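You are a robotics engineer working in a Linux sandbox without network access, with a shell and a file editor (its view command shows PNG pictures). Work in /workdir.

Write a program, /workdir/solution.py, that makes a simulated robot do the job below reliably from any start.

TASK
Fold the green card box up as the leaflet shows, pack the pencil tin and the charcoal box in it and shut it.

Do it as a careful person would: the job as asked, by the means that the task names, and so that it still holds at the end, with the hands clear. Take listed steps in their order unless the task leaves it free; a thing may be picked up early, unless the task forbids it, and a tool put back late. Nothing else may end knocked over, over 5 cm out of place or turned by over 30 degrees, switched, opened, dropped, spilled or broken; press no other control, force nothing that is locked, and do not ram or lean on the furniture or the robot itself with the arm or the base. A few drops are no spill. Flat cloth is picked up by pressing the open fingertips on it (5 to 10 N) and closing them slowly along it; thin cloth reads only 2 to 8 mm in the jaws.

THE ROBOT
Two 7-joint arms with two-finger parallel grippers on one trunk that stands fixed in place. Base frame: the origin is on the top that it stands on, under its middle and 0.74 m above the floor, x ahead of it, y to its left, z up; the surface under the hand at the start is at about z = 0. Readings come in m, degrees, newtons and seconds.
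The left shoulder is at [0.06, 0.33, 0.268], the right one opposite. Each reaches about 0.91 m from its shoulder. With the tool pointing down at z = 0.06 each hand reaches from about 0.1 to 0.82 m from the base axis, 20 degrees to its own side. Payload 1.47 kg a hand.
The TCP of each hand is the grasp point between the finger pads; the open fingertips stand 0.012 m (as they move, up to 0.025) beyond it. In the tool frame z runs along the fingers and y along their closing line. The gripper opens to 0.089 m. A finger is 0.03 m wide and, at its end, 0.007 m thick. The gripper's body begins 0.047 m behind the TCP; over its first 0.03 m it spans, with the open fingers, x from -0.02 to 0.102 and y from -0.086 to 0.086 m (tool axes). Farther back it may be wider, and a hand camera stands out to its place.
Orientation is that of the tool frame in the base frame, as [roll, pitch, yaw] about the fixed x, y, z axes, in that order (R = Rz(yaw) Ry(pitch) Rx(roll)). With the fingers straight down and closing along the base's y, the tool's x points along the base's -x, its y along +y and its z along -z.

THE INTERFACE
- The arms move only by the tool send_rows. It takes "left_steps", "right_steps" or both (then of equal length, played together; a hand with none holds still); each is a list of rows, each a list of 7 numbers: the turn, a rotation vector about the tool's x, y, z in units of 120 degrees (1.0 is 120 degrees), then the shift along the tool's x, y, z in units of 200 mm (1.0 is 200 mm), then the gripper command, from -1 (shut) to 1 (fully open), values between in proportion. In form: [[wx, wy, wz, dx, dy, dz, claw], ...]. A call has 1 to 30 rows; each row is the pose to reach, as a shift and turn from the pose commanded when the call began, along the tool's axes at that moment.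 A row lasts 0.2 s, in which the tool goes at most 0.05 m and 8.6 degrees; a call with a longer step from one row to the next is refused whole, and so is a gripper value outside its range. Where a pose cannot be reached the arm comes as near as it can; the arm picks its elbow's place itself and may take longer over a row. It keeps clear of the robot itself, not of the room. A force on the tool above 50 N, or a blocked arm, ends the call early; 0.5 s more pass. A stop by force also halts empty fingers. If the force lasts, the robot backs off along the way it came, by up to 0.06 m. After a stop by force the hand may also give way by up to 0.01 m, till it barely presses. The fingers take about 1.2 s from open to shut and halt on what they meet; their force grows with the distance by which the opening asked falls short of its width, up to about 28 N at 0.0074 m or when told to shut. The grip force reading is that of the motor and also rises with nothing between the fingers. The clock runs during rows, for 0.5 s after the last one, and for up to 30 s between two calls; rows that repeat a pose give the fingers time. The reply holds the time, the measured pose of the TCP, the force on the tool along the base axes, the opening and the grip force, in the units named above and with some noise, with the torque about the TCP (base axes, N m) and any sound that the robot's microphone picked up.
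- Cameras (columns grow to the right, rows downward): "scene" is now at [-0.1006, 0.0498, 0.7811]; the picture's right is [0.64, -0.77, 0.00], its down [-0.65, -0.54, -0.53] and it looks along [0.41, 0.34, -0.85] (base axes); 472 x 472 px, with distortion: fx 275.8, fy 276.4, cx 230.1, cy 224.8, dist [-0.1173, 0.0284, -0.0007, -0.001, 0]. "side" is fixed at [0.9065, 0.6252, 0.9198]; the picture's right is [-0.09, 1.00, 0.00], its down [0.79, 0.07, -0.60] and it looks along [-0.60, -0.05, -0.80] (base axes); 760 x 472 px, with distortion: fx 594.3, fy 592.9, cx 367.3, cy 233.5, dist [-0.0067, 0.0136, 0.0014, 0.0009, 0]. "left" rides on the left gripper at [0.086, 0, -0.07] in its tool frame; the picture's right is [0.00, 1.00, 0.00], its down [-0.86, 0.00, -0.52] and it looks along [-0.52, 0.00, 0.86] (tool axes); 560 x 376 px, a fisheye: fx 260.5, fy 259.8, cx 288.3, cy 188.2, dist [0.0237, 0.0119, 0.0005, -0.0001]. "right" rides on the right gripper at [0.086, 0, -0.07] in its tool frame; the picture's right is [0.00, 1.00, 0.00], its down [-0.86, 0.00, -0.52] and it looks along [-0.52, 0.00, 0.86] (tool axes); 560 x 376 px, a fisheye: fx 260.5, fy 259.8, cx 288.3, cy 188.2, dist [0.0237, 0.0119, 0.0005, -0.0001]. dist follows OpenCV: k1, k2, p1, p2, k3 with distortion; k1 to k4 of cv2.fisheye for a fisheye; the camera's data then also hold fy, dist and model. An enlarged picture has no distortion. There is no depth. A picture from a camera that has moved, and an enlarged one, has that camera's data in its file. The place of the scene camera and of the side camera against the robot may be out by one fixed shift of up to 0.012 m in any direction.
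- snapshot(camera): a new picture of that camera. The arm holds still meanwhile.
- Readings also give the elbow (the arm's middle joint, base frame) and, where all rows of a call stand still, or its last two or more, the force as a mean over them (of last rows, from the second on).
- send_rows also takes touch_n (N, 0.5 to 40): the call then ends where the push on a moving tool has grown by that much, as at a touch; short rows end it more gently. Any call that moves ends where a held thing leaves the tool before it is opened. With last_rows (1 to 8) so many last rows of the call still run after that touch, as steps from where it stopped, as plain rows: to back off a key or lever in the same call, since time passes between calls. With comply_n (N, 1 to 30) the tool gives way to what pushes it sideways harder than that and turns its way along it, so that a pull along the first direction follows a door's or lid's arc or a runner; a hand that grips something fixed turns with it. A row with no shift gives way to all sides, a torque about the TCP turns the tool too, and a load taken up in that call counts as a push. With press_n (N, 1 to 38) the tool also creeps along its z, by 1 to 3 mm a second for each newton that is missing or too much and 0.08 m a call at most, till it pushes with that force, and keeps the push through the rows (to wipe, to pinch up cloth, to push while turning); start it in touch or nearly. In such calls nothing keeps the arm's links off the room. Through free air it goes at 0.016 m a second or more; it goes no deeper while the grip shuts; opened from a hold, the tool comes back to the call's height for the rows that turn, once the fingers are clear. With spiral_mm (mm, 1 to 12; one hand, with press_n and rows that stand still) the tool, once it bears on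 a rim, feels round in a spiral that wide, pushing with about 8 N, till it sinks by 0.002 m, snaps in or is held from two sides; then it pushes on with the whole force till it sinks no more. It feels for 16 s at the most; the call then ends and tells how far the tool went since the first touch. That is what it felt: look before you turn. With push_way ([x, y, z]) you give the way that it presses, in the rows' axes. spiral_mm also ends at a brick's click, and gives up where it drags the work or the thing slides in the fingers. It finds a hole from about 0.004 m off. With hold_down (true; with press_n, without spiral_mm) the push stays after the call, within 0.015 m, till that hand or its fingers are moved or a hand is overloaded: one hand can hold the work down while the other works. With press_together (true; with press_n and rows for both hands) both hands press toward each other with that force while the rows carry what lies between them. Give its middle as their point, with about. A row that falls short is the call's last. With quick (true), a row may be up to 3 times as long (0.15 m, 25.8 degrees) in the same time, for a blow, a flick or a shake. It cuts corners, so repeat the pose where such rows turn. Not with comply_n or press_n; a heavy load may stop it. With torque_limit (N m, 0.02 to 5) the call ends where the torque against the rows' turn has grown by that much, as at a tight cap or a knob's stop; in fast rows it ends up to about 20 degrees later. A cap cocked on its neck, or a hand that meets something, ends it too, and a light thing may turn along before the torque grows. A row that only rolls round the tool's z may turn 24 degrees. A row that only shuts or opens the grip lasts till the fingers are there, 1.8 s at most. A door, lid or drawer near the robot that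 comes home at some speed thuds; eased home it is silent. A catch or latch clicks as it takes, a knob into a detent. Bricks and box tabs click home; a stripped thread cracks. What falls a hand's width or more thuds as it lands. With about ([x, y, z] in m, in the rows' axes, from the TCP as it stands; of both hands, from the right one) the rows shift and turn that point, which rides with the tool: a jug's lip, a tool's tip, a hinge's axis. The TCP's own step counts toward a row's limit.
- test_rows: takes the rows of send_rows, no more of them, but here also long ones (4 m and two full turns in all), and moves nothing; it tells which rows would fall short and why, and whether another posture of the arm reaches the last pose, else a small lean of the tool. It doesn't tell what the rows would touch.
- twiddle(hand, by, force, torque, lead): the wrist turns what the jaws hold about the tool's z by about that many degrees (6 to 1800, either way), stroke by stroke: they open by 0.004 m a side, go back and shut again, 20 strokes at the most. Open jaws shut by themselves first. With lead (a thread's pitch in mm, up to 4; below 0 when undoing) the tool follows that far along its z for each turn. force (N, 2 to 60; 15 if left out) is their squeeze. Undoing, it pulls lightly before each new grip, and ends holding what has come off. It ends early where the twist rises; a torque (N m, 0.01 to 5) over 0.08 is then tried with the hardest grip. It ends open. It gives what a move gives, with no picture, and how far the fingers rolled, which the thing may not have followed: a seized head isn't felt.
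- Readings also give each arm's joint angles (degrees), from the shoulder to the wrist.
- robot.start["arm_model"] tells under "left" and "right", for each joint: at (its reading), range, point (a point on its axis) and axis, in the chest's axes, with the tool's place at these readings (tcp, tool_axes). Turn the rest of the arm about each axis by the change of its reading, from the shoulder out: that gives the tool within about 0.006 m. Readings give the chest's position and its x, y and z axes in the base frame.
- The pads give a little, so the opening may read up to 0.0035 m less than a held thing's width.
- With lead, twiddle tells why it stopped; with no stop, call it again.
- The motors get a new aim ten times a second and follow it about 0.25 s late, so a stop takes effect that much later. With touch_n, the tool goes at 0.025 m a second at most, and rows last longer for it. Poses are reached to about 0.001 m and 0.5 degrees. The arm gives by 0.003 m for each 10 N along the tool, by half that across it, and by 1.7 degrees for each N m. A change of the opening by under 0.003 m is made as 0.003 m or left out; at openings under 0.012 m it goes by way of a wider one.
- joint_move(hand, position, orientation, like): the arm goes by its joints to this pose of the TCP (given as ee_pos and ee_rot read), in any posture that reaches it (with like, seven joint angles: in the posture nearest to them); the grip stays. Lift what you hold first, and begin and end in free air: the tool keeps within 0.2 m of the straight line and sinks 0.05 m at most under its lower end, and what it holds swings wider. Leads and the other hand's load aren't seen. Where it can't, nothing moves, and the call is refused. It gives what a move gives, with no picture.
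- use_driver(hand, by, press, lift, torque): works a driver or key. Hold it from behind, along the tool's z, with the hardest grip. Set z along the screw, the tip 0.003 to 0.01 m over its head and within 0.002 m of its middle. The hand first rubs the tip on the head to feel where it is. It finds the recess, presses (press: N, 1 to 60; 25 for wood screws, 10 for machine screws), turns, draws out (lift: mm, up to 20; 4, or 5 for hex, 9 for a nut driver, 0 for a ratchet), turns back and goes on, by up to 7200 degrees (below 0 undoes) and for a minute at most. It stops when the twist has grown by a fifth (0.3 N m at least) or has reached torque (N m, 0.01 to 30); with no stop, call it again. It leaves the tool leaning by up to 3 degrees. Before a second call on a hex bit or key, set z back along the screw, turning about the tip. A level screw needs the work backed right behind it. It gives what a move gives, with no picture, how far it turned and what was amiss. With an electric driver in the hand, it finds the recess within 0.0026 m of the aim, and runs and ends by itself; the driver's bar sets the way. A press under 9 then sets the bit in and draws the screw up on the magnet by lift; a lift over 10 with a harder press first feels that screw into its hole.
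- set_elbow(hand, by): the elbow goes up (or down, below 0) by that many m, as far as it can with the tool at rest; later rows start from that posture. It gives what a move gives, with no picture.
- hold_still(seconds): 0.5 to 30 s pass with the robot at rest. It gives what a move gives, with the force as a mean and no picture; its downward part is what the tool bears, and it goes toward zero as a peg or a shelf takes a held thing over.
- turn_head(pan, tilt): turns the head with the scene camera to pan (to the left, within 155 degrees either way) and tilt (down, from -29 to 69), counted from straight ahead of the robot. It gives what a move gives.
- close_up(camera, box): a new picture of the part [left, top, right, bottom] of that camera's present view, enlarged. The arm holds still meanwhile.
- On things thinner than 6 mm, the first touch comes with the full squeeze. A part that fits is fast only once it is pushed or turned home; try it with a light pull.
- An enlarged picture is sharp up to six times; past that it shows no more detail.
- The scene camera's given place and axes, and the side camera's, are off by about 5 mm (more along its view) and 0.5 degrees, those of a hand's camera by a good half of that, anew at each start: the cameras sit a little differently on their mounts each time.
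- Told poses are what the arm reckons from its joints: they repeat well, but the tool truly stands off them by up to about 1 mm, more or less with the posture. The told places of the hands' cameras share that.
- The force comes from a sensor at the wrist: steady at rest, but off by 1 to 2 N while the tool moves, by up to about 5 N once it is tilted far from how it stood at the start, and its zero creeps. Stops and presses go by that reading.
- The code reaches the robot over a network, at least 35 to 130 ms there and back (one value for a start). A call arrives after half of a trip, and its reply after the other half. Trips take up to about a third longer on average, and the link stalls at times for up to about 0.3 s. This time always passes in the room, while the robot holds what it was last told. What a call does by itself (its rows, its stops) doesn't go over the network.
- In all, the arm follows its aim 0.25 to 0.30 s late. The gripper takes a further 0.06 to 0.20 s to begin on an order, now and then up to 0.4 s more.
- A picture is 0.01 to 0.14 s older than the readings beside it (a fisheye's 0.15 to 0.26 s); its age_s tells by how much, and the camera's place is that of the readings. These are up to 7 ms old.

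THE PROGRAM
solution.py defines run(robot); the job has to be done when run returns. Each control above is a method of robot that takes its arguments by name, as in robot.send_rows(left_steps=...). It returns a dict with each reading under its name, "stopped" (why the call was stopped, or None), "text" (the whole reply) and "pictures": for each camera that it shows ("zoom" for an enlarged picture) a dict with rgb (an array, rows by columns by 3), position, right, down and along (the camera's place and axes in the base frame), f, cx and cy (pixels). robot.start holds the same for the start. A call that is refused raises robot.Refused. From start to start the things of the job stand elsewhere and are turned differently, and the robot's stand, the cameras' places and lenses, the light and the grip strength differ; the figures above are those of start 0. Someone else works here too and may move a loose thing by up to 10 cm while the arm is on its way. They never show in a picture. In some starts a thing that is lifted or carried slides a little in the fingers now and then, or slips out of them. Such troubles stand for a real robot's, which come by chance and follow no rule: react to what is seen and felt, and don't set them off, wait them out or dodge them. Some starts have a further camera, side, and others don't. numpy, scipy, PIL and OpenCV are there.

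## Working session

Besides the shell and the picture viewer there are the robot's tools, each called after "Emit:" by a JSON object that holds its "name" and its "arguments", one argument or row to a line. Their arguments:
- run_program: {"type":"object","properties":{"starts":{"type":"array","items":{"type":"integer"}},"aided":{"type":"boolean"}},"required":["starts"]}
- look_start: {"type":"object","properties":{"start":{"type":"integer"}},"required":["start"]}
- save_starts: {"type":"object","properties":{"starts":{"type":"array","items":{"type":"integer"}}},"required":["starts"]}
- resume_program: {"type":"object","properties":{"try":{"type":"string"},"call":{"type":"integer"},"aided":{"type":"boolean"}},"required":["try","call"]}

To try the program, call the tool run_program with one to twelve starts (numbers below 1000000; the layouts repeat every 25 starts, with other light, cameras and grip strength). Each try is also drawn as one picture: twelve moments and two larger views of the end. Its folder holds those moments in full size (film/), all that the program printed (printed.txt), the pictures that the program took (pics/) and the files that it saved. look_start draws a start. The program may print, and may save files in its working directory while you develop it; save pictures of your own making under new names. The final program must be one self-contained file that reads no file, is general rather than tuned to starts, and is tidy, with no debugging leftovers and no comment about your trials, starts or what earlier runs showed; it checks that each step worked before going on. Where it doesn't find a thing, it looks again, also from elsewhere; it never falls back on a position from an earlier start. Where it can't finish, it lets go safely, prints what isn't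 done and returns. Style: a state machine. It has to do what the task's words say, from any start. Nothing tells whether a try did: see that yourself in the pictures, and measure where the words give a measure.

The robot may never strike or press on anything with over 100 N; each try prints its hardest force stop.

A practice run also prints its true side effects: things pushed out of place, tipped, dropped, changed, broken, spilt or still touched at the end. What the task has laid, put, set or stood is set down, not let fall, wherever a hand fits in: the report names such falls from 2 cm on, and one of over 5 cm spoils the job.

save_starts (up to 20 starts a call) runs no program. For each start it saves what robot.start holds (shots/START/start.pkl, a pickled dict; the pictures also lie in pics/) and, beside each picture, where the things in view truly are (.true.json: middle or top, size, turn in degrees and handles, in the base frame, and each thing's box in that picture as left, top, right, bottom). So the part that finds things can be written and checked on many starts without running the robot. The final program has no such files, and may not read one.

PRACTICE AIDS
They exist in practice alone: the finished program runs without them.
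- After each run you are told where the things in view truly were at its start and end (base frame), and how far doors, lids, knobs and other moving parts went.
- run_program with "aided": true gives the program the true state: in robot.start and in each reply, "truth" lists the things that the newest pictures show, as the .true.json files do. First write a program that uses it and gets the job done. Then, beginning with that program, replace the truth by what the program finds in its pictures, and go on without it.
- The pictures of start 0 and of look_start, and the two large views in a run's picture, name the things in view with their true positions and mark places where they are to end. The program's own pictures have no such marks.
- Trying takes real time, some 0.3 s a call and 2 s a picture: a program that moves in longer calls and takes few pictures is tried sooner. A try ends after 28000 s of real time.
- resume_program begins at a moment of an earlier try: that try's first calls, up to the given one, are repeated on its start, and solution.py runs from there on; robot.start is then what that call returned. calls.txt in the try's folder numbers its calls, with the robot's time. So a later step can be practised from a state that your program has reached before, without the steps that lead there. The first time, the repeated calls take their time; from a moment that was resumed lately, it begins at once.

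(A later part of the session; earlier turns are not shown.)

```bash
cd /workdir && cat src/60_skills.py
```

```text
# ---------------------------------------------------------------------------------- handiwork

HOLD_FORCE, DRAG_FORCE, EAR_FOLD, GRASP_Z = 26, 8, 162, 0.004
BERTHS = (0.012, 0.03, 0.005)    # how far loose things are to be from the work: at first, and after failures
FOLDS = {"side": (152, 8, 4.5), "wing": (157, 8, 4.5), "flap": (112, 1, 16)}    # over-fold to, seconds there, hand's tilt


class Hands:
    """What the hands do to the box and to the loose things."""

    def __init__(self, arms, eyes):
        self.arms, self.eyes = arms, eyes
        self.station, self.planned, self.berth = None, None, None
        self.holding, self.push_way, self.source = None, None, None
        self.follows, self.stroked, self.idle_force = 0.65, set(), None

    def box(self):
        return self.eyes.box()

    def begin(self, station, berth=BERTHS[0]):
        self.station, self.planned, self.berth = station, self.box(), berth

    def obstacle(self, grace=0.0):
        """A loose thing that is in the way of the step in hand, or None."""
        others = {name: place for name, place in self.eyes.loose().items() if name != self.station.name or len(self.station.route) > 1}
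        return next((name for name, place in others.items() if self.station.room_for(name, place[None])[0] < self.berth - grace), None)

    def approach(self, hand, hover, then, within=FINE, views=4):
        """Takes the hand to hover(), a pose and opening by the box, and corrects it by a fresh look."""
        arms = self.arms
        for slack in (1.0, 0.15, 0.15):
            arms.travel(hand, *hover(), then)
            there = arms.aim[hand]
            self.eyes.look_at_box(within=within if slack == 1 else ROUGH, slack=slack, views=views)
            distance, angle = gap(self.box(), self.planned)
            if distance > 0.012 or angle > 4 or self.obstacle(0.008):
                raise Changed("something has been moved")
            if gap(there, arms.aim[hand])[0] < 0.005:
                return arms.move(hand, hover(), step=0.01)
        return arms.travel(hand, *hover(), then)

    # -- holding the card down

    def holds_for(self, station):
        return self.holding == (station.hands[STEADY], station.poses[0][0].tolist())

    def hold(self, station):
        arms, hand, M = self.arms, station.hands[STEADY], station.poses[0][0]
        if self.holding:
            return

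        def at(z):
            return self.box() @ shift(z=z) @ M

        if arms.room.setbacks:    # the working arm may not get past the steady one, so it goes first
            arms.travel(OTHER[hand], shift(z=0.02) @ self.box() @ station.poses[1][-1], station.stage.needs[1].width)
        self.approach(hand, lambda: (at(0.09), 0), [at(0.004)], ROUGH)
        if arms.move(hand, at(0.012), step=0.005, touch_n=6):
            raise Failed("something is in the holding hand's way")
        arms.move(hand, at(0.004), step=0.003)
        fingers = at(0)[:3, 2]
        self.push_way = unit(-UP - 0.35 * unit(fingers * [1, 1, 0]))
        arms.busy, self.holding = hand, (hand, M.tolist())
        force = HOLD_FORCE * min(1, (0.8 / norm((at(0)[:3, 3] - SHOULDER[hand])[:2])) ** 2.5)
        arms.move(hand, pause=10, press_n=force, hold_down=True, push_way=(at(0)[:3, :3].T @ self.push_way).tolist())
        if arms.force(hand)[2] < HOLD_FORCE / 2:
            raise Failed("the holding hand doesn't bear on the card")
        self.eyes.tie(hand)

    def release(self):
        """Tells whether a hand was holding the card down."""
        if not self.holding:
            return False
        arms, hand = self.arms, self.holding[0]
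        path = pose(p=np.linspace(0, 0.08, 3)[:, None] * UP - 0.018 * self.push_way) @ arms.pose(hand)
        with contextlib.suppress(Cramped):
            arms.make_room(hand, path, 0)
        self.eyes.tie(None)
        self.holding, arms.busy, arms.aim[hand] = None, None, arms.pose(hand)
        arms.move(hand, *path, step=0.02)
        arms.arrive(hand, 0.003)
        return True

    # -- folding

    def land(self, hand, at, then, within=FINE):
        """Sets the fingertips on the table and tells at what height they met it; at(z) is the pose for a height."""
        arms = self.arms
        self.approach(hand, lambda: at(0.085), then, within)
        if arms.move(hand, at(0.025), at(0.007), step=0.005, touch_n=5):
            raise Failed("the fingers came down on something")
        arms.arrive(hand)
        self.idle_force = arms.force(hand)
        arms.move(hand, at(-0.004), step=0.003, touch_n=1.5)
        height = arms.aim[hand][2, 3] - at(0)[0][2, 3]
        if height > 0.0026 and self.station.name not in self.stroked:
            raise Failed("the fingers came down on the card")
        return height if height < 0.0026 else 0.001

    def bears(self, hand, crease, most):
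        """Whether a lifted panel pushes back on the finger. From now on it may not lie flat."""
        self.stroked.add(self.station.name)
        return 1.2 < (self.arms.force(hand) - self.idle_force) @ (self.box() @ crease)[:3, 0] < most

    def fold(self, station):
        """Lifts a panel by its edge, folds it well past upright so that the crease takes a set, and lets it spring back."""
        arms, hand, name, need = self.arms, station.hands[WORKING], station.name, station.stage.needs[1]
        goal, seconds, last_tilt = FOLDS[name.split()[-1]]
        crease, outline = PANELS[name][1:]
        first, last = apply(np.linalg.inv(crease), need.points[:2])
        length, crease = apply(np.linalg.inv(crease), outline)[:, 0].max(), crease @ shift(y=first[1])
        R, slide, width = crease[:3, :3].T @ station.turns[1], last[1] - first[1], need.width
        finger, radius = np.sign(R[0, 1]), (length + CARD) * sin(39) + 0.001

        def at(u, z, v=0.0, tilt=4.5):
            return self.box() @ crease @ tip(ry(tilt) @ R, (u, v, z), width, finger), width

        def lifting(angle):
            return at(length * cos(angle) - 0.0015 * sin(angle) - 0.011, table + (length + CARD) * sin(angle))

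        def over(angle):
            return at(radius * cos(angle) + 0.0015 * sin(angle), table + 0.0015 + radius * sin(angle) - 0.0015 * cos(angle),
                      np.interp(angle, [85, 115], [0, slide]), last_tilt)

        def stand_up():
            """Tells whether the finger jammed on the way."""
            return arms.move(hand, at(0.002, table + radius, tilt=last_tilt), step=0.005, turn=3, pause=1, touch_n=7)

        def folded():
            u, _, z = apply(np.linalg.inv(self.box() @ crease) @ arms.pose(hand), [tip_offset(arms.width(hand), finger)])[0]
            return np.degrees(np.arctan2(z - table - 0.0015, u) + np.arcsin(0.0015 / np.hypot(u, z)))

        if self.eyes.angles[name] < 45:
            table = self.land(hand, lambda z: at(length + 0.012, z), self.box() @ station.poses[1])
            for top in (30, 39, 39, 39, 39):
                arms.move(hand, at(length + 0.002, table), at(length - 0.0055, table), *map(lifting, np.linspace(0, top, 9)), pause=3)
                if self.bears(hand, crease, 9.5) and top > 35 and not stand_up():
                    break
                arms.move(hand, at(length + 0.008, table + length * sin(top)), at(length + 0.008, table + 0.0005), pause=1)
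            else:
                raise Failed(f"the {name} doesn't come up")
        else:
            table, outside = 0.0007, length * cos(self.eyes.angles[name]) + 0.016
            self.approach(hand, lambda: at(outside, 0.085), self.box() @ station.poses[1])
            arms.move(hand, at(outside, table + radius), step=0.01)
            if stand_up():
                raise Failed(f"the {name} doesn't give way")
        angle = goal
        arms.move(hand, *map(over, np.linspace(90, angle, 9)[1:]), step=0.02, pause=1)
        while folded() < goal - 1 and angle < goal + 20:
            angle += min(8, 1.2 * (goal - folded()))
            arms.move(hand, over(angle), pause=2)
        arms.wait(seconds)
        arms.move(hand, *map(over, np.arange(angle - 15, 114, -15)),
                  *[at(u, z, slide, last_tilt) for u, z in ((0, radius), (0.012, radius), (0.025, 0.085))], step=0.02)

    def ear(self, station):
        """Sweeps an ear round its upright crease with the shut fingers, then sets its side wall upright again."""
        arms, hand, R = self.arms, station.hands[WORKING], station.turns[1]
        s, end = np.sign(station.stage.needs[1].points[0, :2])

        def at(angle, off=0.0015, z=0.01):
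            along, outward = np.array([-s * sin(angle), end * cos(angle), 0]), np.array([s * cos(angle), end * sin(angle), 0])
            corner = np.clip(4 * R.T @ outward, -1, 1) * [0.015, 0.012, 0]
            return self.box() @ tip(R, np.array([s * 0.0865, end * 0.0782, z]) + 0.042 * along + off * outward + R @ corner)

        def beside(x, z):
            return self.box() @ tip(R, (s * (x + (0.015 if abs(R[0, 0]) > 0.5 else 0.012)), end * 0.05, z))

        start = np.clip(self.eyes.angles[station.name] + 3, -25, 55)
        self.approach(hand, lambda: (at(start, 0.022, 0.075), 0), self.box() @ station.poses[1])
        if arms.move(hand, at(start, 0.022), step=0.005, touch_n=5):
            raise Failed("the fingers came down on something")
        arms.move(hand, *map(at, np.linspace(start, 90, 8)), *map(at, np.linspace(90, EAR_FOLD, 8)[1:]))
        arms.wait(5)
        arms.move(hand, *map(at, np.linspace(EAR_FOLD, 70, 6)[1:]), at(70, z=0.075), beside(0.11, 0.075), beside(0.11, 0.035))
        arms.move(hand, beside(0.085, 0.035), step=0.01, pause=1)
        arms.move(hand, beside(0.11, 0.035), beside(0.11, 0.085), step=0.02)

    def front_wall(self, station):
        """Stands the front wall up, rolls its top and the inner wall over the ears, and presses the tabs into their slots."""
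        arms, hand, crease = self.arms, station.hands[WORKING], PANELS["front wall"][1]
        R, length = crease[:3, :3].T @ station.turns[1], 0.1025
        outer = np.sign(R[0, 1])

        def at(u, z, tilt=6.5, width=0.04, finger=outer):
            return self.box() @ crease @ tip(ry(tilt) @ R, (u, 0, z), width, finger), width

        def arc(hinge, radius, angles):
            return [at(hinge + radius * cos(a) - 0.0015 * sin(a), table + (radius + 0.002) * sin(a)) for a in angles]

        def top(angle, depth=0.0):
            return at(-0.002 - 0.021 * sin(angle) + (0.002 - depth) * cos(angle),
                      0.0507 + 0.021 * cos(angle) + (0.002 - depth) * sin(angle), 2)

        def inner(u, z, tilt=0.0, width=0.028):
            return at(u, z, tilt, width, -outer)

        def rolling(angle):
            u, z = -0.0066 - 0.041 * cos(angle) - 0.0005 * sin(angle), 0.0515 - 0.041 * sin(angle) + 0.0005 * cos(angle)
            across = np.array([0.002 - u, z - np.interp(angle, [10, 68], [0.025, 0.0135])])
            return inner(u, z, heading(across), norm(across))

        def lift_end():
            """Breaks the upper crease, then lifts the whole strip by its end."""
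            for _ in range(3):
                enter = [at(u, table) for u in (length + 0.002, length - 0.0055, length - 0.011)]
                arms.move(hand, *enter, *arc(0.0525, 0.039, np.linspace(0, 48, 11)), pause=1)
                arms.move(hand, at(length + 0.008, table + 0.029), at(length + 0.008, table + 0.0005), pause=1)
                arms.move(hand, *enter, *arc(0, length - 0.013, np.r_[0, np.linspace(0, 45, 12)]), pause=3)
                if self.bears(hand, crease, 8):
                    return
                arms.move(hand, at(length + 0.008, 0.065), at(length + 0.008, table + 0.0005), pause=1)
            raise Failed("the front wall doesn't come up")

        wall, steep = np.cumsum([self.eyes.angles[name] for name in ("front wall", "wall top", "inner wall")])[::2]
        if wall < 45:
            if steep < 50:
                table = self.land(hand, lambda z: at(length + 0.012, z), self.box() @ station.poses[1])
                lift_end()
                rise = [(0.062, 0.032), (0.047, 0.03), (0.036, 0.035)]
            else:
                outside = 0.049 * cos(wall) + 0.053 * max(cos(steep), 0) + 0.018
                rise = [(0.049 * cos(a) - 0.005, 0.002 + 0.046 * sin(a)) for a in np.linspace(max(wall, 0), 45, 5)]
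                self.approach(hand, lambda: at(outside, 0.1, width=0.07), self.box() @ station.poses[1])
                arms.move(hand, at(outside, rise[0][1], width=0.07), at(outside, rise[0][1]), step=0.008)
            arms.move(hand, *[at(u, z) for u, z in rise], at(0.022, 0.041), at(0.002, 0.044), step=0.006, pause=15)
            arms.move(hand, at(0.002, 0.058), at(0, 0.071), *[top(a, 0.007) for a in np.linspace(0, 75, 13)[1:]])
            arms.wait(8)
            arms.move(hand, *map(top, (60, 30, 0)), at(0.04, 0.085), at(0.08, 0.085), inner(0.055, 0.085, 38, 0.054), pause=1)
        else:
            self.approach(hand, lambda: inner(0.08, 0.1, 38, 0.054), self.box() @ station.poses[1])
            arms.move(hand, inner(0.055, 0.085, 38, 0.054))
        path = ((0.02, 0.084), (-0.005, 0.082), (-0.027, 0.074), (-0.042, 0.06))
        arms.move(hand, *[inner(u, z, 38, 0.054) for u, z in path], step=0.008, pause=1)
        arms.move(hand, *map(rolling, (10, 25, 40, 55)), step=0.004, turn=4, pause=1)
        arms.move(hand, inner(-0.022, 0.012), inner(-0.0235, 0.0048), step=0.004, pause=1)
        for _ in range(4):
            arms.move(hand, inner(-0.006, 0.0075, width=0), pause=1)
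            pinched = arms.grip(hand, 0)
            if pinched < 0.0125:
                break
            arms.move(hand, inner(-pinched - 0.001, 0.0075, width=pinched + 0.007), pause=3)
        arms.move(hand, inner(-0.018, 0.007, width=0.032), pause=1)
        arms.move(hand, inner(-0.018, 0.085, width=0.032), step=0.02)
        if pinched > 0.0125:
            raise Failed("the inner wall doesn't come home")
        arms.move(hand, inner(-0.008, 0.075, width=0), inner(-0.008, 0.06, width=0), pause=1)
        arms.move(hand, inner(-0.008, 0.05, width=0), step=0.003, touch_n=2)
        arms.move(hand, pause=20, press_n=15)
        arms.lift(hand, 0.11)

    def back_wall(self, station):
        """One hand tips the tray, the other reaches under the lid and carries it up and over to set the back wall's crease."""
        arms, (steady, hand) = self.arms, station.hands
        grip = tip(station.turns[0], (0, FRONT_WALL_Y, 0.03))

        def at(y, z):
            return self.box() @ tip(station.turns[1], (0, y, z))

        self.take_wall(steady, grip, self.box() @ station.poses[0])
        self.approach(hand, lambda: (at(0.36, 0.1), 0), self.box() @ station.poses[1], ROUGH)
        held = arms.aim[steady]
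        self.eyes.tie(None)
        arms.move(steady, shift(z=0.002) @ self.box() @ about(rx(12), (0, -0.083, 0)) @ np.linalg.inv(self.box()) @ held, turn=3)
        if arms.move(hand, at(0.36, 0.015), step=0.005, touch_n=5):
            raise Failed("the fingers came down on something")
        arms.move(hand, at(0.268, 0.015), step=0.025, pause=1)
        arms.move(steady, held, turn=3, pause=1)
        path = ((0.268, 0.03), (0.262, 0.055), (0.245, 0.085), (0.22, 0.11), (0.19, 0.13), (0.165, 0.135),
                (0.16, 0.1), (0.145, 0.06), (0.135, 0.03), (0.115, 0.033), (0.1, 0.038), (0.085, 0.04))
        arms.move(hand, *[at(y, z) for y, z in path], step=0.01)
        arms.wait(8)
        arms.move(hand, at(0.13, 0.04), at(0.18, 0.06), at(0.22, 0.08), at(0.26, 0.12), step=0.02)
        self.leave_wall(steady)

    def lid(self, station):
        """One hand swings the lid over and down; the other backs the box, then tucks the flap in behind the front wall."""
        arms, (steady, hand) = self.arms, station.hands
        wall, lid = self.eyes.angles["back wall"], self.eyes.angles["lid"]

        def face(y, z, tilt):
            return self.box() @ tip(leaning(90, tilt, 180), (0, y, z), x=-0.015)

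        def on_lid(wall, lid, along, off=0.008):
            way, out = np.array([0, cos(wall + lid), sin(wall + lid)]), np.array([0, sin(wall + lid), -cos(wall + lid)])
            hinge = np.array([0, 0.0815 + 0.0494 * cos(wall), 0.0015 + 0.0494 * sin(wall)])
            return self.box() @ tip(station.turns[1], hinge + along * way + off * out)

        def swing(*path):
            steps = [q for a, b in zip(path, path[1:]) for q in np.linspace(a, b, 5)[1:]]
            arms.move(hand, *[on_lid(*q) for q in steps], step=0.02, pause=1)

        self.approach(steady, lambda: (face(-0.12, 0.11, 25), 0), self.box() @ station.poses[0])
        if arms.move(steady, face(-0.11, 0.04, 25), step=0.005, touch_n=5):
            raise Failed("the fingers came down on something")
        arms.busy = steady
        self.approach(hand, lambda: (on_lid(wall - 3, lid - 7, 0.1, 0.03), 0), self.box() @ station.poses[1], ROUGH, views=0)
        arms.move(steady, face(-0.084, 0.04, 25), step=0.01)
        swing((wall - 3, lid - 7, 0.085), (max(wall, 60), max(lid, 22), 0.08), (max(wall, 78), max(lid, 22), 0.075),
              (90, max(lid, 22), 0.07), (90, max(lid, 40), 0.064), (90, 55, 0.06), (90, 65, 0.058), (90, 73, 0.058))
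        arms.move(steady, face(-0.1, 0.04, 25), face(-0.1, 0.058, 10), step=0.01)
        arms.move(steady, face(-0.068, 0.058, 10), step=0.003, pause=1)
        swing((90, 73, 0.058), (90, 78, 0.059), (90, 83, 0.06), (90, 88, 0.061), (90, 92, 0.062))
        arms.move(steady, face(-0.11, 0.06, 10), step=0.01)
        swing((90, 92, 0.062), (90, 97, 0.064), (90, 102, 0.066))
        arms.wait(3)
        arms.lift(hand, 0.15, step=0.01)
        arms.lift(steady, 0.13)
        arms.busy = None

    # -- moving the box

    def take_wall(self, hand, grip, then):
        arms = self.arms
        self.approach(hand, lambda: (shift(z=0.06) @ self.box() @ grip, 0.035), then, ROUGH)
        if arms.move(hand, self.box() @ grip, step=0.005, touch_n=4):
            raise Failed("the fingers came down on the wall")
        arms.busy = hand
        if not 0.0005 < arms.grip(hand, 0) < 0.013:
            raise Failed("the fingers don't hold the wall")
        self.eyes.tie(hand)

    def leave_wall(self, hand):
        self.eyes.tie(None)
        self.arms.busy = None
        self.arms.grip(hand, 0.035)
        self.arms.lift(hand, 0.12)

    def slide(self, route):
        """Takes the box by a wall and slides it along the route, as far as one grip reaches."""
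        def reached(choice):
            free = self.arms.room.fit(choice[0], flat(route) @ choice[1], 0.035)[2]
            count = np.argmin(np.r_[free > 0, False])
            return count, min(free[:count].min(initial=1), ENOUGH), self.eyes.knows_camera(choice[0])

        hand, grip = max(itertools.product(HANDS, wall_grips(self.eyes.angles)), key=reached)
        route = route[:reached((hand, grip))[0]]
        if len(route) < 2:
            raise Failed("no grip takes the box along its way")
        self.take_wall(hand, grip, flat(route) @ grip)
        card = apply(flat(route[::2]), card_points(self.eyes.angles, 0.05)).reshape(-1, 3)
        if apart(self.arms.balls(OTHER[hand]), (card, 0.0)) < 0.03:
            self.arms.give_way(OTHER[hand], (card, 0.0))
        self.arms.make_room(hand, flat(route) @ grip, 0.035)
        self.arms.move(hand, *flat(route[1:]) @ grip, step=0.015, turn=4, pause=1)
        self.leave_wall(hand)
        self.eyes.place = route[-1]

    def nudge(self, goal):
        """Turns the flat blank as the goal lies by pushing its edge, if a hand can, and tells whether one did."""
        arms, room, options = self.arms, self.arms.room, []
        turn, card = wrap(goal[2] - self.eyes.place[2]), card_points(self.eyes.angles, 0.05)
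        for (edge, pivot, sign), part in itertools.product(edge_pushes(), (1, 0.5)):
            motion = about(rz(np.linspace(0, part * turn, 5)), pivot)
            places = place_of(self.box() @ motion)
            left = card_room(room, card, rectangle(0.15, 0.15), places)
            for hand, camera in itertools.product(HANDS, range(0, 360, 90) if sign * turn > 0 else []):
                stroke = motion @ edge @ tip(down(camera), (-0.007 if camera % 180 else -0.015, 0, 0))
                poses = self.box() @ np.array([pose(p=-0.012 * edge[:3, 0]) @ stroke[0], *stroke])
                free = min(room.fit(hand, np.vstack([poses, shift(z=HOVER) @ poses[[0, -1]]]), 0)[2].min(),
                           room.on_table(poses[:, :3, 3]).min() - 0.01, left[2:].min() - 0.005, AMPLE)
                options.append((cramped(free) + norm(places[-1, :2] - goal[:2]) + 0.1 * (part < 1), hand, np.linalg.inv(self.box()) @ poses, motion[-1]))
        cost, hand, stroke, motion = min(options, key=lambda option: option[0])
        if np.isinf(cost):
            return False
        table = self.land(hand, lambda z: (self.box() @ shift(z=z) @ stroke[0], 0), self.box() @ stroke, ROUGH)
        arms.move(hand, *self.box() @ shift(z=table + 0.0003) @ stroke, step=0.005, pause=1)
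        arms.lift(hand, 0.12)
        self.eyes.place = place_of(self.box() @ motion)
        self.eyes.look_at_box(slack=4)
        return True

    def drag(self, goal):
        """Draws the flat blank toward the goal with the open fingertips; it follows them only in part."""
        arms, origin = self.arms, self.eyes.place
        for part in (1, 0.6, 0.3):
            wanted = part * (goal - origin) * [1, 1, 0]
            stroke = wanted / self.follows
            spots = apply(self.box(), DRAG_SPOTS) - np.clip(stroke - wanted, -0.04, 0.04) / 2 * (abs(DRAG_SPOTS[:, 1:2]) < 0.11)
            spots = spots[np.minimum(arms.room.on_table(spots), arms.room.on_table(spots + stroke)) > 0.04]
            strokes = np.array([[tip(down(camera), spot + s * stroke + z * UP, 0.06) for s in (0, 0.5, 1) for z in (0, HOVER)]
                                for spot in spots for camera in range(0, 360, 30)])
            free = np.array([arms.room.fit(hand, strokes, 0.06)[2].min(-1) for hand in HANDS]).T
            if free.max() > ENOUGH * (part - 0.3):
                break
        else:
            raise Failed("no hand can draw the blank along its way")
        best, which = np.unravel_index(np.argmax(np.minimum(free, AMPLE)), free.shape)
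        hand, start = HANDS[which], strokes[best, 0]
        self.approach(hand, lambda: (shift(z=0.08) @ start, 0.06), strokes[best], ROUGH)
        arms.move(hand, shift(z=0.03) @ start, step=0.02)
        arms.move(hand, shift(z=-0.004) @ start, step=0.004, touch_n=2)
        if arms.aim[hand][2, 3] > start[2, 3] + 0.006:
            raise Failed("the fingers came down on something")
        arms.move(hand, pause=8, press_n=DRAG_FORCE)
        arms.move(hand, pose(p=stroke) @ arms.aim[hand], step=0.005, pause=1, press_n=DRAG_FORCE)
        arms.lift(hand, 0.12)
        self.eyes.place = origin + wanted
        self.eyes.look_at_box(slack=3)
        if norm(stroke) > 0.03:
            self.follows = np.clip(dot(self.eyes.place - origin, stroke) / dot(stroke, stroke), 0.5, 0.9)

    # -- the leaflet

    def slide_leaflet(self, goal):
        """Takes the leaflet by an upper corner and slides it toward the goal, as far as one grip reaches."""
        arms, room, back, width = self.arms, self.arms.room, shift(z=-0.065), 0.07
        route = np.array([between(room.leaflet, goal, s) for s in np.linspace(0, 1, 13)])
        without = copy.copy(room)
        without.leaflet = shift(z=-9)

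        def reached(choice):
            hand, poses = choice[0], np.array([route @ choice[1], route @ choice[1] @ back])
            joints = solve_in_turn(hand, poses)
            free = np.minimum(without.fit(hand, poses, width, joints)[2], 0.001 * (joints[..., 5] - 10)).min(0)
            count = np.argmin(np.r_[free > ENOUGH, False])
            return count, min(free[:count].min(initial=1), AMPLE)

        hand, grip = max(itertools.product(HANDS, page_grips()), key=reached)
        route = route[:reached((hand, grip))[0]]
        if len(route) < 2 or room.to_leaflets_way(self.eyes.solid_points(), route[-1]).min() < 0.005:
            raise Failed("the leaflet can't be slid along its way")
        page = apply(route[::2], page_points(1)).reshape(-1, 3), 0.0
        if apart(arms.balls(OTHER[hand]), page) < 0.04:
            arms.give_way(OTHER[hand], page)
        arms.travel(hand, route[0] @ grip @ back, width, route @ grip)
        try:
            if arms.move(hand, route[0] @ grip, step=0.005, touch_n=3):
                raise Failed("the fingers met the leaflet's edge")
            arms.grip(hand, 0)
            arms.move(hand, *route[1:] @ grip, step=0.012, pause=1)
        finally:
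            room.leaflet = arms.aim[hand] @ np.linalg.inv(grip) if arms.opening[hand] < width else room.leaflet
            room.leaflet = flat(place_of(room.leaflet))
            arms.grip(hand, width)
            arms.move(hand, arms.aim[hand] @ back, step=0.015)
        self.eyes.follow_leaflet()

    # -- the loose things

    def grasp_room(self, name, hand, grasps, places):
        """For each place of the thing and each grasp, the room that the hand has."""
        poses = flat(places)[:, None] @ grasps
        centres, radii, free = self.arms.room.fit(hand, poses, ITEMS[name][1] + 0.024)
        return np.minimum(free, apart(some((centres, radii), LOWER_BALLS), (self.eyes.solid_points(name, 0.008, 0.012), -0.003)))

    def pick(self, name, hand, grasp):
        """Takes the thing up by this grasp, a pose in its own frame."""
        arms, eyes, width, planned = self.arms, self.eyes, ITEMS[name][1], self.eyes.items[name]
        hover = shift(z=0.09) @ flat(planned) @ grasp
        arms.travel(hand, hover, 0.08, [flat(planned) @ grasp])
        eyes.refind_item(name, hand)
        distance, angle = gap(flat(planned), flat(eyes.items[name]))
        if distance > 0.02 or angle > 15 or self.grasp_room(name, hand, grasp[None], eyes.items[name][None]).max() < 0:
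            raise Changed(f"the {name} has been moved")
        M = flat(eyes.items[name]) @ grasp
        if gap(arms.aim[hand], hover)[0] > 0.005:
            arms.travel(hand, hover, 0.08, [M])
        arms.move(hand, (shift(z=0.06) @ M, width + 0.024), step=0.015)
        if arms.move(hand, M, step=0.005, touch_n=4) and arms.aim[hand][2, 3] > M[2, 3] + 0.006:
            raise Failed(f"the fingers came down on the {name}")
        if not -0.005 < arms.grip(hand, 0) - width < 0.0015:
            raise Failed(f"the fingers don't hold the {name}")
        arms.loaded, self.source = hand, (name, M)
        eyes.taken.add(name)
        arms.move(hand, shift(z=0.04) @ M, step=0.015)

    def set_down(self, name, M):
        """Lowers the thing in hand to that pose of the hand, and lets go of it once it lies there."""
        arms, hand, width = self.arms, self.arms.loaded, ITEMS[name][1]
        above = arms.aim[hand][2, 3]
        if arms.width(hand) < width - 0.006:
            raise Failed(f"the {name} is no longer in the fingers")
        arms.move(hand, shift(z=-0.008) @ M, step=0.004, touch_n=3)
        if 0.005 < arms.aim[hand][2, 3] - M[2, 3] < 0.03:
            arms.move(hand, pause=15, press_n=8)
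        if arms.aim[hand][2, 3] - M[2, 3] > 0.014:
            raise Failed(f"the {name} came down on something")
        arms.loaded = None
        arms.grip(hand, width + 0.012)
        arms.lift(hand, above + 0.02)
        arms.grip(hand, 0.08)

    def put(self, name, M, place):
        """Sets the thing in hand down on the table at a place; M is the hand's pose there."""
        self.arms.travel(self.arms.loaded, shift(z=0.04) @ M, 0, [M])
        self.set_down(name, M)
        self.eyes.items[name] = place
        self.eyes.taken.discard(name)

    def put_in_box(self, name, M):
        """Sets the thing in hand down in the box, where M is the hand's pose, and looks whether it lies in its place."""
        hand, eyes = self.arms.loaded, self.eyes

        def at(z):
            return shift(z=z) @ self.box() @ M

        self.approach(hand, lambda: (at(0.07), 0), [at(0)], ROUGH)
        self.set_down(name, at(0))
        eyes.items[name] = place = place_of(self.box() @ shift(y=PACKED_Y[name]))
        eyes.refind_item(name, hand)
        corners = apply(np.linalg.inv(flat(place)) @ flat(eyes.items[name]), rectangle(*ITEMS[name][:2]))
        if (abs(corners).max(0) > (0.088, ITEMS[name][1] / 2 + 0.016, 1)).any():
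            raise Failed(f"the {name} doesn't lie in its place")

    def unload(self):
        """Takes a thing that is still in the fingers back to where it came from; one that is lost counts as loose again."""
        arms, hand, (name, M) = self.arms, self.arms.loaded, self.source
        place = self.eyes.items[name]
        if arms.width(hand) > ITEMS[name][1] - 0.006:
            arms.aim[hand] = arms.pose(hand)
            arms.lift(hand, 0.1)
            return self.put(name, M, place)
        arms.loaded = None
        self.eyes.taken.discard(name)
        self.eyes.items[name] = place_of(arms.pose(hand))
        arms.lift(hand, 0.16)
        arms.grip(hand, 0.08)
        return self.eyes.find_item(name, [self.eyes.shot(hand)])


def item_grasps(name, tilts):
    """Grasps across the thing's width, in its own frame, the plainest first."""
    return np.array([tip(ry(tilt) @ down(camera), (x, 0, GRASP_Z + 0.015 * sin(abs(tilt))), ITEMS[name][1])
                     for tilt in tilts for x in (0, 0.02, -0.02) for camera in (0, 180)])
```

```bash
cd /workdir && cat src/10_geometry.py src/40_arms.py
```

```text
"""Folds the green card box, packs the pencil tin and the charcoal box in it and shuts it.

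In each step one hand (STEADY) holds the card while the other (WORKING) folds it; which is which depends on their reach.
The box's frame has its origin under the middle of the box's floor, y toward the lid, z up.
Lengths are in metres, angles in degrees, forces in newtons. Poses are 4 x 4 matrices.
"""
import contextlib
import copy
import itertools
import re

import cv2
import numpy as np
from scipy.ndimage import map_coordinates
from scipy.sparse import coo_matrix
from scipy.sparse.csgraph import dijkstra
from scipy.spatial import cKDTree
from scipy.spatial.transform import Rotation


class Failed(Exception):
    """A step did not work."""


class Cramped(Failed):
    """An arm had less room than was reckoned with."""


class Changed(Failed):
    """Things don't lie as they did when the step was planned."""


# ---------------------------------------------------------------------------------- geometry

def sin(angle):
    return np.sin(np.radians(angle))


def cos(angle):
    return np.cos(np.radians(angle))


def wrap(angle):
    return (angle + 180) % 360 - 180


def heading(v):
    return np.degrees(np.arctan2(v[..., 1], v[..., 0]))


def norm(v):
    return np.sqrt(dot(v, v))


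def unit(v):
    return v / (norm(v)[..., None] + 1e-12)


def dot(a, b):
    return np.einsum("...i,...i->...", a, b)


def spin(vector):
    """The rotation (or rotations) by a rotation vector."""
    return Rotation.from_rotvec(vector, degrees=True).as_matrix()


def rx(angle):
    return spin([angle, 0, 0])


def ry(angle):
    return spin(np.multiply.outer(angle, [0, 1.0, 0]))


def rz(angle):
    return spin(np.multiply.outer(angle, [0, 0, 1.0]))


def pose(R=np.eye(3), p=(0, 0, 0)):
    M = np.zeros(np.broadcast_shapes(np.shape(R)[:-2], np.shape(p)[:-1]) + (4, 4))
    M[..., :3, :3], M[..., :3, 3], M[..., 3, 3] = R, p, 1
    return M


def shift(x=0.0, y=0.0, z=0.0):
    return pose(p=(x, y, z))


def flat(place):
    """The pose of a place (x, y, yaw) on the table."""
    place = np.asarray(place, float)
    return pose(rz(place[..., 2]), place * [1, 1, 0])


def place_of(M):
    return np.stack([M[..., 0, 3], M[..., 1, 3], heading(M[..., :3, 0])], -1)


def about(R, point):
    return pose(R, point - R @ np.asarray(point, float))


def apply(M, points):
    """Points (n x 3) carried by a pose, or by each of a stack of poses."""
    return np.asarray(points, float) @ np.swapaxes(M[..., :3, :3], -1, -2) + M[..., None, :3, 3]


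def coordinates(M, points):
    """The x, y and z of points (in any shape) carried by a pose."""
    return np.tensordot(M[:3, :3], points, (1, -1)) + M[:3, 3].reshape([3] + [1] * (np.ndim(points) - 1))


def turn_between(A, B):
    return Rotation.from_matrix(A[:3, :3].T @ B[:3, :3]).as_rotvec(degrees=True)


def gap(A, B):
    return norm(A[:3, 3] - B[:3, 3]), norm(turn_between(A, B))


def close(A, B, distance, angle):
    return np.less(gap(A, B), (distance, angle)).all()


def between(A, B, s):
    return pose(A[:3, :3] @ spin(turn_between(A, B) * s), A[:3, 3] + (B[:3, 3] - A[:3, 3]) * s)


def rim(corners, spacing):
    """Points along a closed polygon, and the direction of its edge at each."""
    points, ways = [], []
    for a, b in zip(corners, np.roll(corners, -1, 0)):
        n = max(1, round(norm(b - a) / spacing))
        points += [a + (b - a) * (i + 0.5) / n for i in range(n)]
        ways += [unit(b - a)] * n
    return np.array(points), np.array(ways)


def rectangle(length, width, z=0.0):
    return np.array([[sx * length / 2, sy * width / 2, z] for sx, sy in ((1, 1), (-1, 1), (-1, -1), (1, -1))])


# ---------------------------------------------------------------------------------- the things

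CARD = 0.003
WALL_TOP = 0.0527
FRONT_WALL_Y = -0.0782
ITEMS = {"pencil tin": (0.128, 0.044, 0.017), "charcoal box": (0.115, 0.038, 0.018)}
PACKED_Y = {"pencil tin": -0.023, "charcoal box": 0.04}
LEAFLET = np.array([[0.21, -0.0965, 0.005], [0.21, 0.055, 0.267], [-0.21, 0.055, 0.267], [-0.21, -0.0965, 0.005]])
LEAFLET_FOOT = rectangle(0.42, 0.193)


def card_panels():
    """name: (parent, frame of its crease with x toward the free edge, outline), all as the blank lies flat."""
    def mirrored(half):
        return half + [(-x, y) for x, y in reversed(half)]

    table = {
        "floor": (None, (0, 0, 0), mirrored([(86.5, -81.5), (86.5, 81.5)])),
        "front wall": ("floor", (0, -81.5, -90), mirrored([(88, -130.7), (88, -81.5)])),
        "wall top": ("front wall", (0, -130.7, -90), mirrored([(83.6, -137.3), (83.6, -130.7)])),
        "inner wall": ("wall top", (0, -137.3, -90),
                       mirrored([(31, -184), (31, -187), (64, -187), (64, -184), (80.7, -184), (83.6, -137.3)])),
        "back wall": ("floor", (0, 81.5, 90), mirrored([(86.5, 81.5), (86.5, 130.9)])),
        "lid": ("back wall", (0, 130.9, 90), mirrored([(83, 130.9), (83, 283.7)])),
        "flap": ("lid", (0, 283.7, 90), mirrored([(77.7, 283.7), (65.5, 324)])),
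    }
    for side, s in (("right", 1), ("left", -1)):
        for name, parent, (x, y, way), outline in (
                ("side", "floor", (86.5, 20, 0), [(86.5, -78.5), (136, -78.5), (136, 78.5), (86.5, 78.5)]),
                ("front ear", f"{side} side", (112, -78.2, -90),
                 [(90.5, -78.2), (90.5, -137), (123.5, -137), (134, -118), (134, -78.2)]),
                ("back ear", f"{side} side", (112, 78.2, 90),
                 [(134, 78.2), (134, 117.5), (123.5, 135), (90.5, 135), (90.5, 78.2)]),
                ("wing", "lid", (82, 235, 0),
                 [(82, 136), (96, 143), (111, 159), (123.3, 181), (123.3, 262), (82, 277.5)])):
            table[f"{side} {name}"] = (parent, (s * x, y, 90 + s * (way - 90)), [(s * u, v) for u, v in outline[::s]])
    return {name: (parent, flat((x / 1000, y / 1000, way)), np.array([(u, v, 0) for u, v in outline]) / 1000)
            for name, (parent, (x, y, way), outline) in table.items()}


PANELS = card_panels()


def panel_poses(angles):
    """Where each panel is in the box's frame when the creases stand at these angles."""
    hinges = np.array([crease for _, crease, _ in PANELS.values()]) @ shift(z=CARD / 2)
    turns = hinges @ pose(ry([-angles.get(name, 0) for name in PANELS])) @ np.linalg.inv(hinges)
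    poses = {None: np.eye(4)}
    for (name, (parent, _, _)), turn in zip(PANELS.items(), turns):
        poses[name] = poses[parent] @ turn
    return np.array([poses[name] for name in PANELS])


def card_points(angles, spacing=0.02, names=PANELS, inset=0.0):
    """Points on the edges of these panels and across them."""
    out = []
    for M, (name, (_, _, outline)) in zip(panel_poses(angles), PANELS.items()):
        edge, middle = np.vstack([outline, rim(outline, spacing)[0]]), outline.mean(0)
        if name in names:
            out.append(apply(M, np.vstack([edge + inset * unit(middle - edge), (edge + middle) / 2, middle])))
    return np.vstack(out)


# ---------------------------------------------------------------------------------- the hand

def down(camera):
    """Fingers straight down, the hand's camera toward this heading."""
    return rz(camera) @ rx(180)


def leaning(way, tilt, camera=0):
    """Fingers tilted to point toward the heading way; camera 0 is on top, 180 underneath."""
    return rz(way) @ ry(-tilt) @ down(camera)


def tip(R, point, width=0.0, finger=0, x=0.0):
    """The hand's pose with its fingertips' middle (or the pad's end of finger +1 or -1) at the point."""
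    return pose(R, np.asarray(point, float) - R @ tip_offset(width, finger, x))


def tip_offset(width, finger=0, x=0.0):
    return np.array([x, finger * width / 2, np.sqrt(0.055 ** 2 - (width / 2 - 0.0089) ** 2) - 0.0297])
# ---------------------------------------------------------------------------------- moving the arms

# The room that a travelling arm keeps: to its limits and the robot; hand and elbow to the leaflet, then to the walls;
# to the table and what is on it; hand and elbow to the other arm.
MARGINS = np.array([0.008, 0.014, 0.022, 0.022, 0.02, 0.02, 0.012, 0.014, 0.028, 0.028])
DRIFT = 0.03
LOAD, LOAD_RADIUS = np.array([(x, 0, 0.005) for x in (-0.045, 0, 0.045)]), 0.028


def polar(hand, M, joints):
    """A pose as azimuth, radius and height about the shoulder, the fingers' lean (two numbers)
    and their roll, counted the way round that the last joint is turned."""
    offset = M[:3, 3] - SHOULDER[hand]
    R = rz(-heading(offset)) @ M[:3, :3]
    lean = unit(np.cross(-UP, R[:, 2])) * np.degrees(np.arccos(np.clip(-R[2, 2], -1, 1)))
    roll = wrap(heading(spin(lean).T @ R[:, 0]) + joints[6]) - joints[6]
    return np.array([heading(offset), norm(offset[:2]), M[2, 3], lean[0], lean[1], roll])


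def from_polar(hand, q):
    azimuth, radius, height, _, _, roll = q.T
    position = np.stack([radius * cos(azimuth), radius * sin(azimuth), height], -1) + SHOULDER[hand] * [1, 1, 0]
    return pose(rz(azimuth) @ spin(q[:, 3:] * [1, 1, 0]) @ down(roll), position)


def rows_between(a, b):
    """About how many rows it takes from one polar pose to another."""
    azimuth, radius, height, lean_x, lean_y, roll = (b - a).T
    length = np.sqrt((np.radians(azimuth) * (a + b).T[1] / 2) ** 2 + radius ** 2 + height ** 2)
    return np.maximum(length / 0.038, np.sqrt(lean_x ** 2 + lean_y ** 2 + (azimuth + roll) ** 2) / 7.6) + 0.1 * length / 0.038


def drift(hand, M, joints, planned):
    """How far apart the arm's links are in two postures for one pose."""
    return norm(posture(hand, M, 0, joints)[0] - posture(hand, M, 0, planned)[0]).max()


def sag(hand, M, joints):
    """How much the elbow has to rise to be where the plans reckon with, or None if it needn't."""
    planned = solve(hand, M)
    rise = np.diff(links(hand, np.array([joints, planned]))[:, 3, 3, 2])[0]
    return max(rise + 0.003, 0.01) if drift(hand, M, joints, planned) > (DRIFT if rise > -0.001 else 4 * DRIFT) else None


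class Arms:
    """Both arms: their last readings and orders, straight moves, and ways round what stands in the room."""

    def __init__(self, robot):
        self.robot, self.reading = robot, robot.start
        self.aim = {hand: self.pose(hand) for hand in HANDS}
        self.opening = {hand: self.width(hand) for hand in HANDS}
        self.room, self.clutter = None, None
        self.busy, self.loaded = None, None
        self.random = np.random.default_rng(0)

    def call(self, control, **arguments):
        try:
            reply = getattr(self.robot, control)(**arguments)
        except self.robot.Refused as refusal:
            raise Failed(f"{control} was refused: {refusal}") from refusal
        self.reading = {**self.reading, **reply}
        return reply

    def pose(self, hand):
        turn = Rotation.from_euler("xyz", self.reading[f"{hand}_ee_rot"], degrees=True)
        return pose(turn.as_matrix(), self.reading[f"{hand}_ee_pos"])

    def width(self, hand):
        return self.reading[f"{hand}_gripper_width"]

    def force(self, hand):
        return np.array(self.reading[f"{hand}_ft_force"])

    def joints(self, hand):
        return np.array(self.reading[f"{hand}_joint angles"]) * MIRROR[hand]

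    def balls(self, hand):
        return posture(hand, self.pose(hand), self.width(hand), self.joints(hand))[:2]

    def wait(self, seconds):
        self.call("hold_still", seconds=float(seconds))

    def row(self, hand, goal, width):
        aim = self.aim[hand]
        step = aim[:3, :3].T @ (goal[:3, 3] - aim[:3, 3])
        return np.r_[turn_between(aim, goal) / 120, step / 0.2, np.clip(width / 0.0445 - 1, -1, 1)]

    def move(self, hand, *waypoints, step=0.04, turn=8.0, pause=0, **options):
        """Goes straight through poses or (pose, opening) pairs. Tells whether touch_n ended the move."""
        track, start, opening = [], self.aim[hand], self.opening[hand]
        for waypoint in waypoints:
            goal, width = waypoint if isinstance(waypoint, tuple) else (waypoint, opening)
            distance, angle = gap(start, goal)
            n = int(np.ceil(max(distance / step, angle / turn, abs(width - opening) / 0.015, 1) - 1e-6))
            track += [(between(start, goal, i / n), opening + (width - opening) * i / n) for i in range(1, n + 1)]
            start, opening = goal, width
        track += [(start, opening)] * pause
        for _ in range(len(track) + 5):
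            rows = list(itertools.takewhile(lambda r: abs(r).max() <= 1, (self.row(hand, *entry) for entry in track[:30])))
            reply = self.call("send_rows", **{f"{hand}_steps": np.array(rows).tolist()}, **options)
            stopped, done = reply["stopped"], len(rows)
            if stopped and (number := re.search(r"row (\d+)", stopped)):
                done = min(int(number.group(1)), done)
            self.aim[hand], self.opening[hand] = track[done - 1]
            if any("out of reach" in key for key in reply) and gap(self.aim[hand], self.pose(hand))[0] > 0.006:
                self.aim[hand] = self.pose(hand)
                raise Cramped(f"the {hand} arm falls short")
            if stopped or "press_n" in options:
                self.aim[hand] = self.pose(hand)
            if stopped and "touch_n" in options and "as much as" in stopped:
                return True
            if stopped and ("left the tool" not in stopped or hand == self.loaded):
                raise Failed(f"the {hand} arm was stopped: {stopped}")
            track = track[done - 1 if stopped else done:]
            if not track:
                return False
        raise Failed(f"the {hand} arm keeps being stopped")

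    def arrive(self, hand, tolerance=0.0012):
        """Makes sure, in free air, that the hand is where it was sent."""
        goal = self.aim[hand]
        for attempt in range(4):
            distance, angle = gap(self.pose(hand), goal)
            if distance < tolerance * max(1, attempt) and angle < 0.7 * max(1, attempt):
                return
            if attempt == 0:
                self.wait(0.5)
                continue
            self.aim[hand] = self.pose(hand)
            if attempt == 3 or distance > 0.05:
                raise Cramped(f"the {hand} hand doesn't get to where it was sent")
            self.move(hand, goal, step=0.01, pause=2)

    def straighten(self, hand):
        """Brings a sunken elbow back up."""
        for _ in range(6):
            before = self.joints(hand)
            if rise := sag(hand, self.aim[hand], before):
                self.call("set_elbow", hand=hand, by=float(rise))
            if drift(hand, self.aim[hand], self.joints(hand), before) < 0.01:
                return

    def grip(self, hand, width):
        self.move(hand, (self.aim[hand], width), pause=2)
        return self.width(hand)

    def lift(self, hand, height, step=0.02):
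        """Straight up to a TCP at least that high, as far as the arm can."""
        with contextlib.suppress(Cramped):
            self.move(hand, shift(z=max(0, height - self.aim[hand][2, 3])) @ self.aim[hand], step=step)
        self.aim[hand] = self.pose(hand)

    def clearance(self, hand, poses, width, clutter, others, joints=None):
        """For each pose, the room left in each of the respects that MARGINS lists; others is a set of balls or None."""
        centres, radii, gaps = self.room.gaps(hand, poses, width, joints)
        tool = some((centres, radii), LOWER_BALLS)
        if hand == self.loaded:
            load = apply(poses, LOAD)
            tool = np.hstack([tool[0], load]), np.r_[tool[1], [LOAD_RADIUS] * len(LOAD)]
            gaps[:, 1:3] = np.minimum(gaps[:, 1:3], np.stack([self.room.to_robot(load), self.room.to_furniture(load)], -1).min(1) - LOAD_RADIUS)
        return np.c_[gaps, (tool[0][..., 2] - tool[1]).min(-1), apart(tool, (clutter, 0.005 + 0.12 * np.maximum(clutter[:, 2] - 0.06, 0))),
                     np.transpose([apart(part, others) if others else np.ones(len(poses))
                                   for part in (tool, some((centres, radii), 0, LOWER_BALLS))])]

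    def scatter(self, ends, count):
        """Random polar poses near two ends and between them, some with the arm drawn in."""
        random, scale = self.random, np.linspace(0.05, 1, count) ** 0.7
        nearer = random.integers(0, 2, count)
        poses = ends[nearer] + random.random((count, 1)) ** 2 * (ends[1 - nearer] - ends[nearer]) * 0.6
        poses += random.normal(size=poses.shape) * scale[:, None] * [14, 0, 0, 5, 5, 25]
        poses[:, 1] += scale * (random.uniform(0.2, 0.6, count) - poses[:, 1]) * (random.random(count) < 0.6)
        poses[:, 2] = np.minimum(poses[:, 2] + scale * random.uniform(0, 0.35, count), max(TRAVEL_Z, ends[:, 2].max()))
        erect, in_plane, rolled = random.random((3, count)) < scale ** 0.5 / 2
        poses[erect, 3:5] *= 0.3
        poses[in_plane, 3], poses[in_plane, 4] = 0, ends[nearer[in_plane], 4]
        poses[rolled, 5] = ends[np.argmax(abs(ends[:, 4])), 5]
        low, high = ends.min(0), ends.max(0)
        poses[::8] = random.uniform([low[0], 0.17, 0.19, 0, 0, low[5] - 40], [high[0], 0.23, TRAVEL_Z, 0, 0, high[5] + 40], poses[::8].shape)
        return poses

    def way(self, hand, goal, width, others, care=1.0):
        """A short way to the goal that keeps clear, or None, as legs: poses and the joint angles at their end.
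        It is sought in a net of random poses."""
        ends, clutter = np.array([self.aim[hand], goal]), self.clutter()
        postures = np.array([self.joints(hand), solve(hand, goal)])
        at_ends = self.clearance(hand, ends, width, clutter, others, postures)
        nodes = np.array([polar(hand, *end) for end in zip(ends, postures)])
        twist = max(35 / care ** 2, abs(self.joints(hand) - solve(hand, ends[0]))[3:].max() + 10)

        def keeps_clear(poses, joints=None, grace=0.0):
            away = norm(poses[:, None, :3, 3] - ends[:, :3, 3])
            needed = np.minimum(care * MARGINS, (at_ends - 0.003 + 0.12 * care ** 2 * away[..., None]).min(1))
            return (self.clearance(hand, poses, width, clutter, others, joints) >= needed - grace).all(-1)

        def leg(a, b, joints):
            """The poses from node a to node b and the joint angles at its end, if the arm gets there in good posture."""
            poses = from_polar(hand, np.linspace(nodes[a], nodes[b], 2 * int(rows_between(nodes[a], nodes[b]) + 1) + 1))
            if not keeps_clear(poses[1::3], grace=0.03).all():
                return None
            joints = np.vstack([joints, solve_in_turn(hand, poses[1:], joints)])
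            planned = solve(hand, poses[-1])
            if abs(joints[-1] - planned)[3:].max() < twist and keeps_clear(poses, joints).all():
                return list(poses[2::2]), planned if sag(hand, poses[-1], joints[-1]) else joints[-1]
            return None

        def free(polars):
            return in_parts(lambda part: keeps_clear(from_polar(hand, part), grace=0.002), polars, 300)

        if direct := leg(0, 1, self.joints(hand)):
            return [direct]
        for count in (500, 2500):
            more = self.scatter(nodes[:2], count)
            nodes = np.vstack([nodes, more[free(more)]])
            effort = rows_between(nodes[:, None], nodes) * (1 + (hand == self.loaded) * 10 * (nodes[:, 2:3] + nodes[:, 2]))
            near = effort <= np.sort(effort)[:, :12].max(1)
            near[:2] = effort[:2] <= np.sort(effort[:2])[:, :50].max(1, keepdims=True)
            a, b = np.nonzero(np.triu(near | near.T, 1))
            net = np.zeros_like(effort)
            net[a, b] = effort[a, b] * free((nodes[a] + nodes[b]) / 2)
            for _ in range(25):
                onward = dijkstra(net, directed=False, indices=1, return_predecessors=True)[1]
                path, joints, node = [], self.joints(hand), 0
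                while onward[node] >= 0:
                    step = next(((n, found) for n in chain(onward, node)[:0:-1] if (found := leg(node, n, joints))), None)
                    if not step:
                        net[node, onward[node]] = net[onward[node], node] = 0
                        break
                    node, (_, joints) = step
                    path.append(step[1])
                if node == 1:
                    return path
                if onward[0] < 0:
                    break
        return None

    def follow(self, hand, legs, width):
        """Tells whether the hand got to the end; it stops where its joints aren't as the next leg was planned."""
        for poses, joints in legs:
            self.move(hand, (poses[0], width), *poses[1:], step=0.025 if hand == self.loaded else 0.045, turn=8.4)
            self.straighten(hand)
            if abs(self.joints(hand) - joints).max() > 15 and poses is not legs[-1][0]:
                return False
        self.arrive(hand)
        return True

    def go(self, hand, goal, width, care):
        """Tells whether the hand got to the goal on a way that keeps clear."""
        for _ in range(8):
            legs = self.way(hand, goal, max(width, self.width(hand)), self.balls(OTHER[hand]), care)
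            if not legs or self.follow(hand, legs, width):
                return bool(legs)
        return False

    def give_way(self, hand, balls, shunned=None):
        """Takes the arm to a near resting pose that is clear of these balls and the other arm, and far from the shunned ones."""
        now, width, other = polar(hand, self.aim[hand], self.joints(hand)), self.opening[hand], self.balls(OTHER[hand])
        rests = np.array(list(itertools.product(MIRROR[hand][0] * np.arange(-135, 76, 10), (0.25, 0.32, 0.4, 0.5, 0.6),
                                                (0.2, TRAVEL_Z), [0], [0], {np.clip(now[5], -140, 140), now[5] / 2})))
        poses = from_polar(hand, rests)
        good = np.nonzero((self.clearance(hand, poses, width, self.clutter(), other) > MARGINS + 0.003).all(-1))[0]
        away, far = (in_parts(lambda part: apart(posture(hand, part, width), them), poses[good], 50) for them in (balls, shunned or balls))
        effort = (0.3 * rows_between(now, rests[good]) + 200 * np.maximum(0.08 - np.minimum(away, far), 0)
                  + 0.12 * np.maximum(MIRROR[hand][0] * rests[good, 0], 0) + self.random.random(len(good)))
        for i, care in zip(good[away > 0.015][np.argsort(effort[away > 0.015])][::4], (1.0, 1.0, 0.8, 0.8, 0.6)):
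            if self.go(hand, poses[i], width, care):
                return
        raise Cramped(f"the {hand} arm finds nowhere to rest")

    def make_room(self, hand, poses, width, passing=()):
        """An idle other arm gives way to the hand at these poses, and as far as it can to those that the hand is passing."""
        other, swept = OTHER[hand], []
        for part in (poses, [*poses, *passing]):
            centres, radii, _ = posture(hand, np.array(part), width)
            swept.append((centres.reshape(-1, 3), np.tile(radii, len(centres))))
        if other != self.busy and apart(swept[1], self.balls(other)) < MARGINS[-1]:
            self.give_way(other, *swept)

    def travel(self, hand, goal, width, then=()):
        """Takes the hand to the goal. An idle other arm gives way, also to the poses that then follow."""
        wide, passing = max(width, self.width(hand)), []
        for care in (1.0, 0.8, 0.6):
            self.aim[hand] = self.pose(hand)
            try:
                self.make_room(hand, [goal, *then], wide, passing)
                if self.go(hand, goal, width, care):
                    return
                passing = [M for poses, _ in self.way(hand, goal, wide, None) or [] for M in poses]
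            except Cramped:
                with contextlib.suppress(Cramped):    # this arm may be what blocks the other one
                    self.give_way(hand, self.balls(OTHER[hand]))
        raise Cramped(f"the {hand} arm finds no clear way")
```

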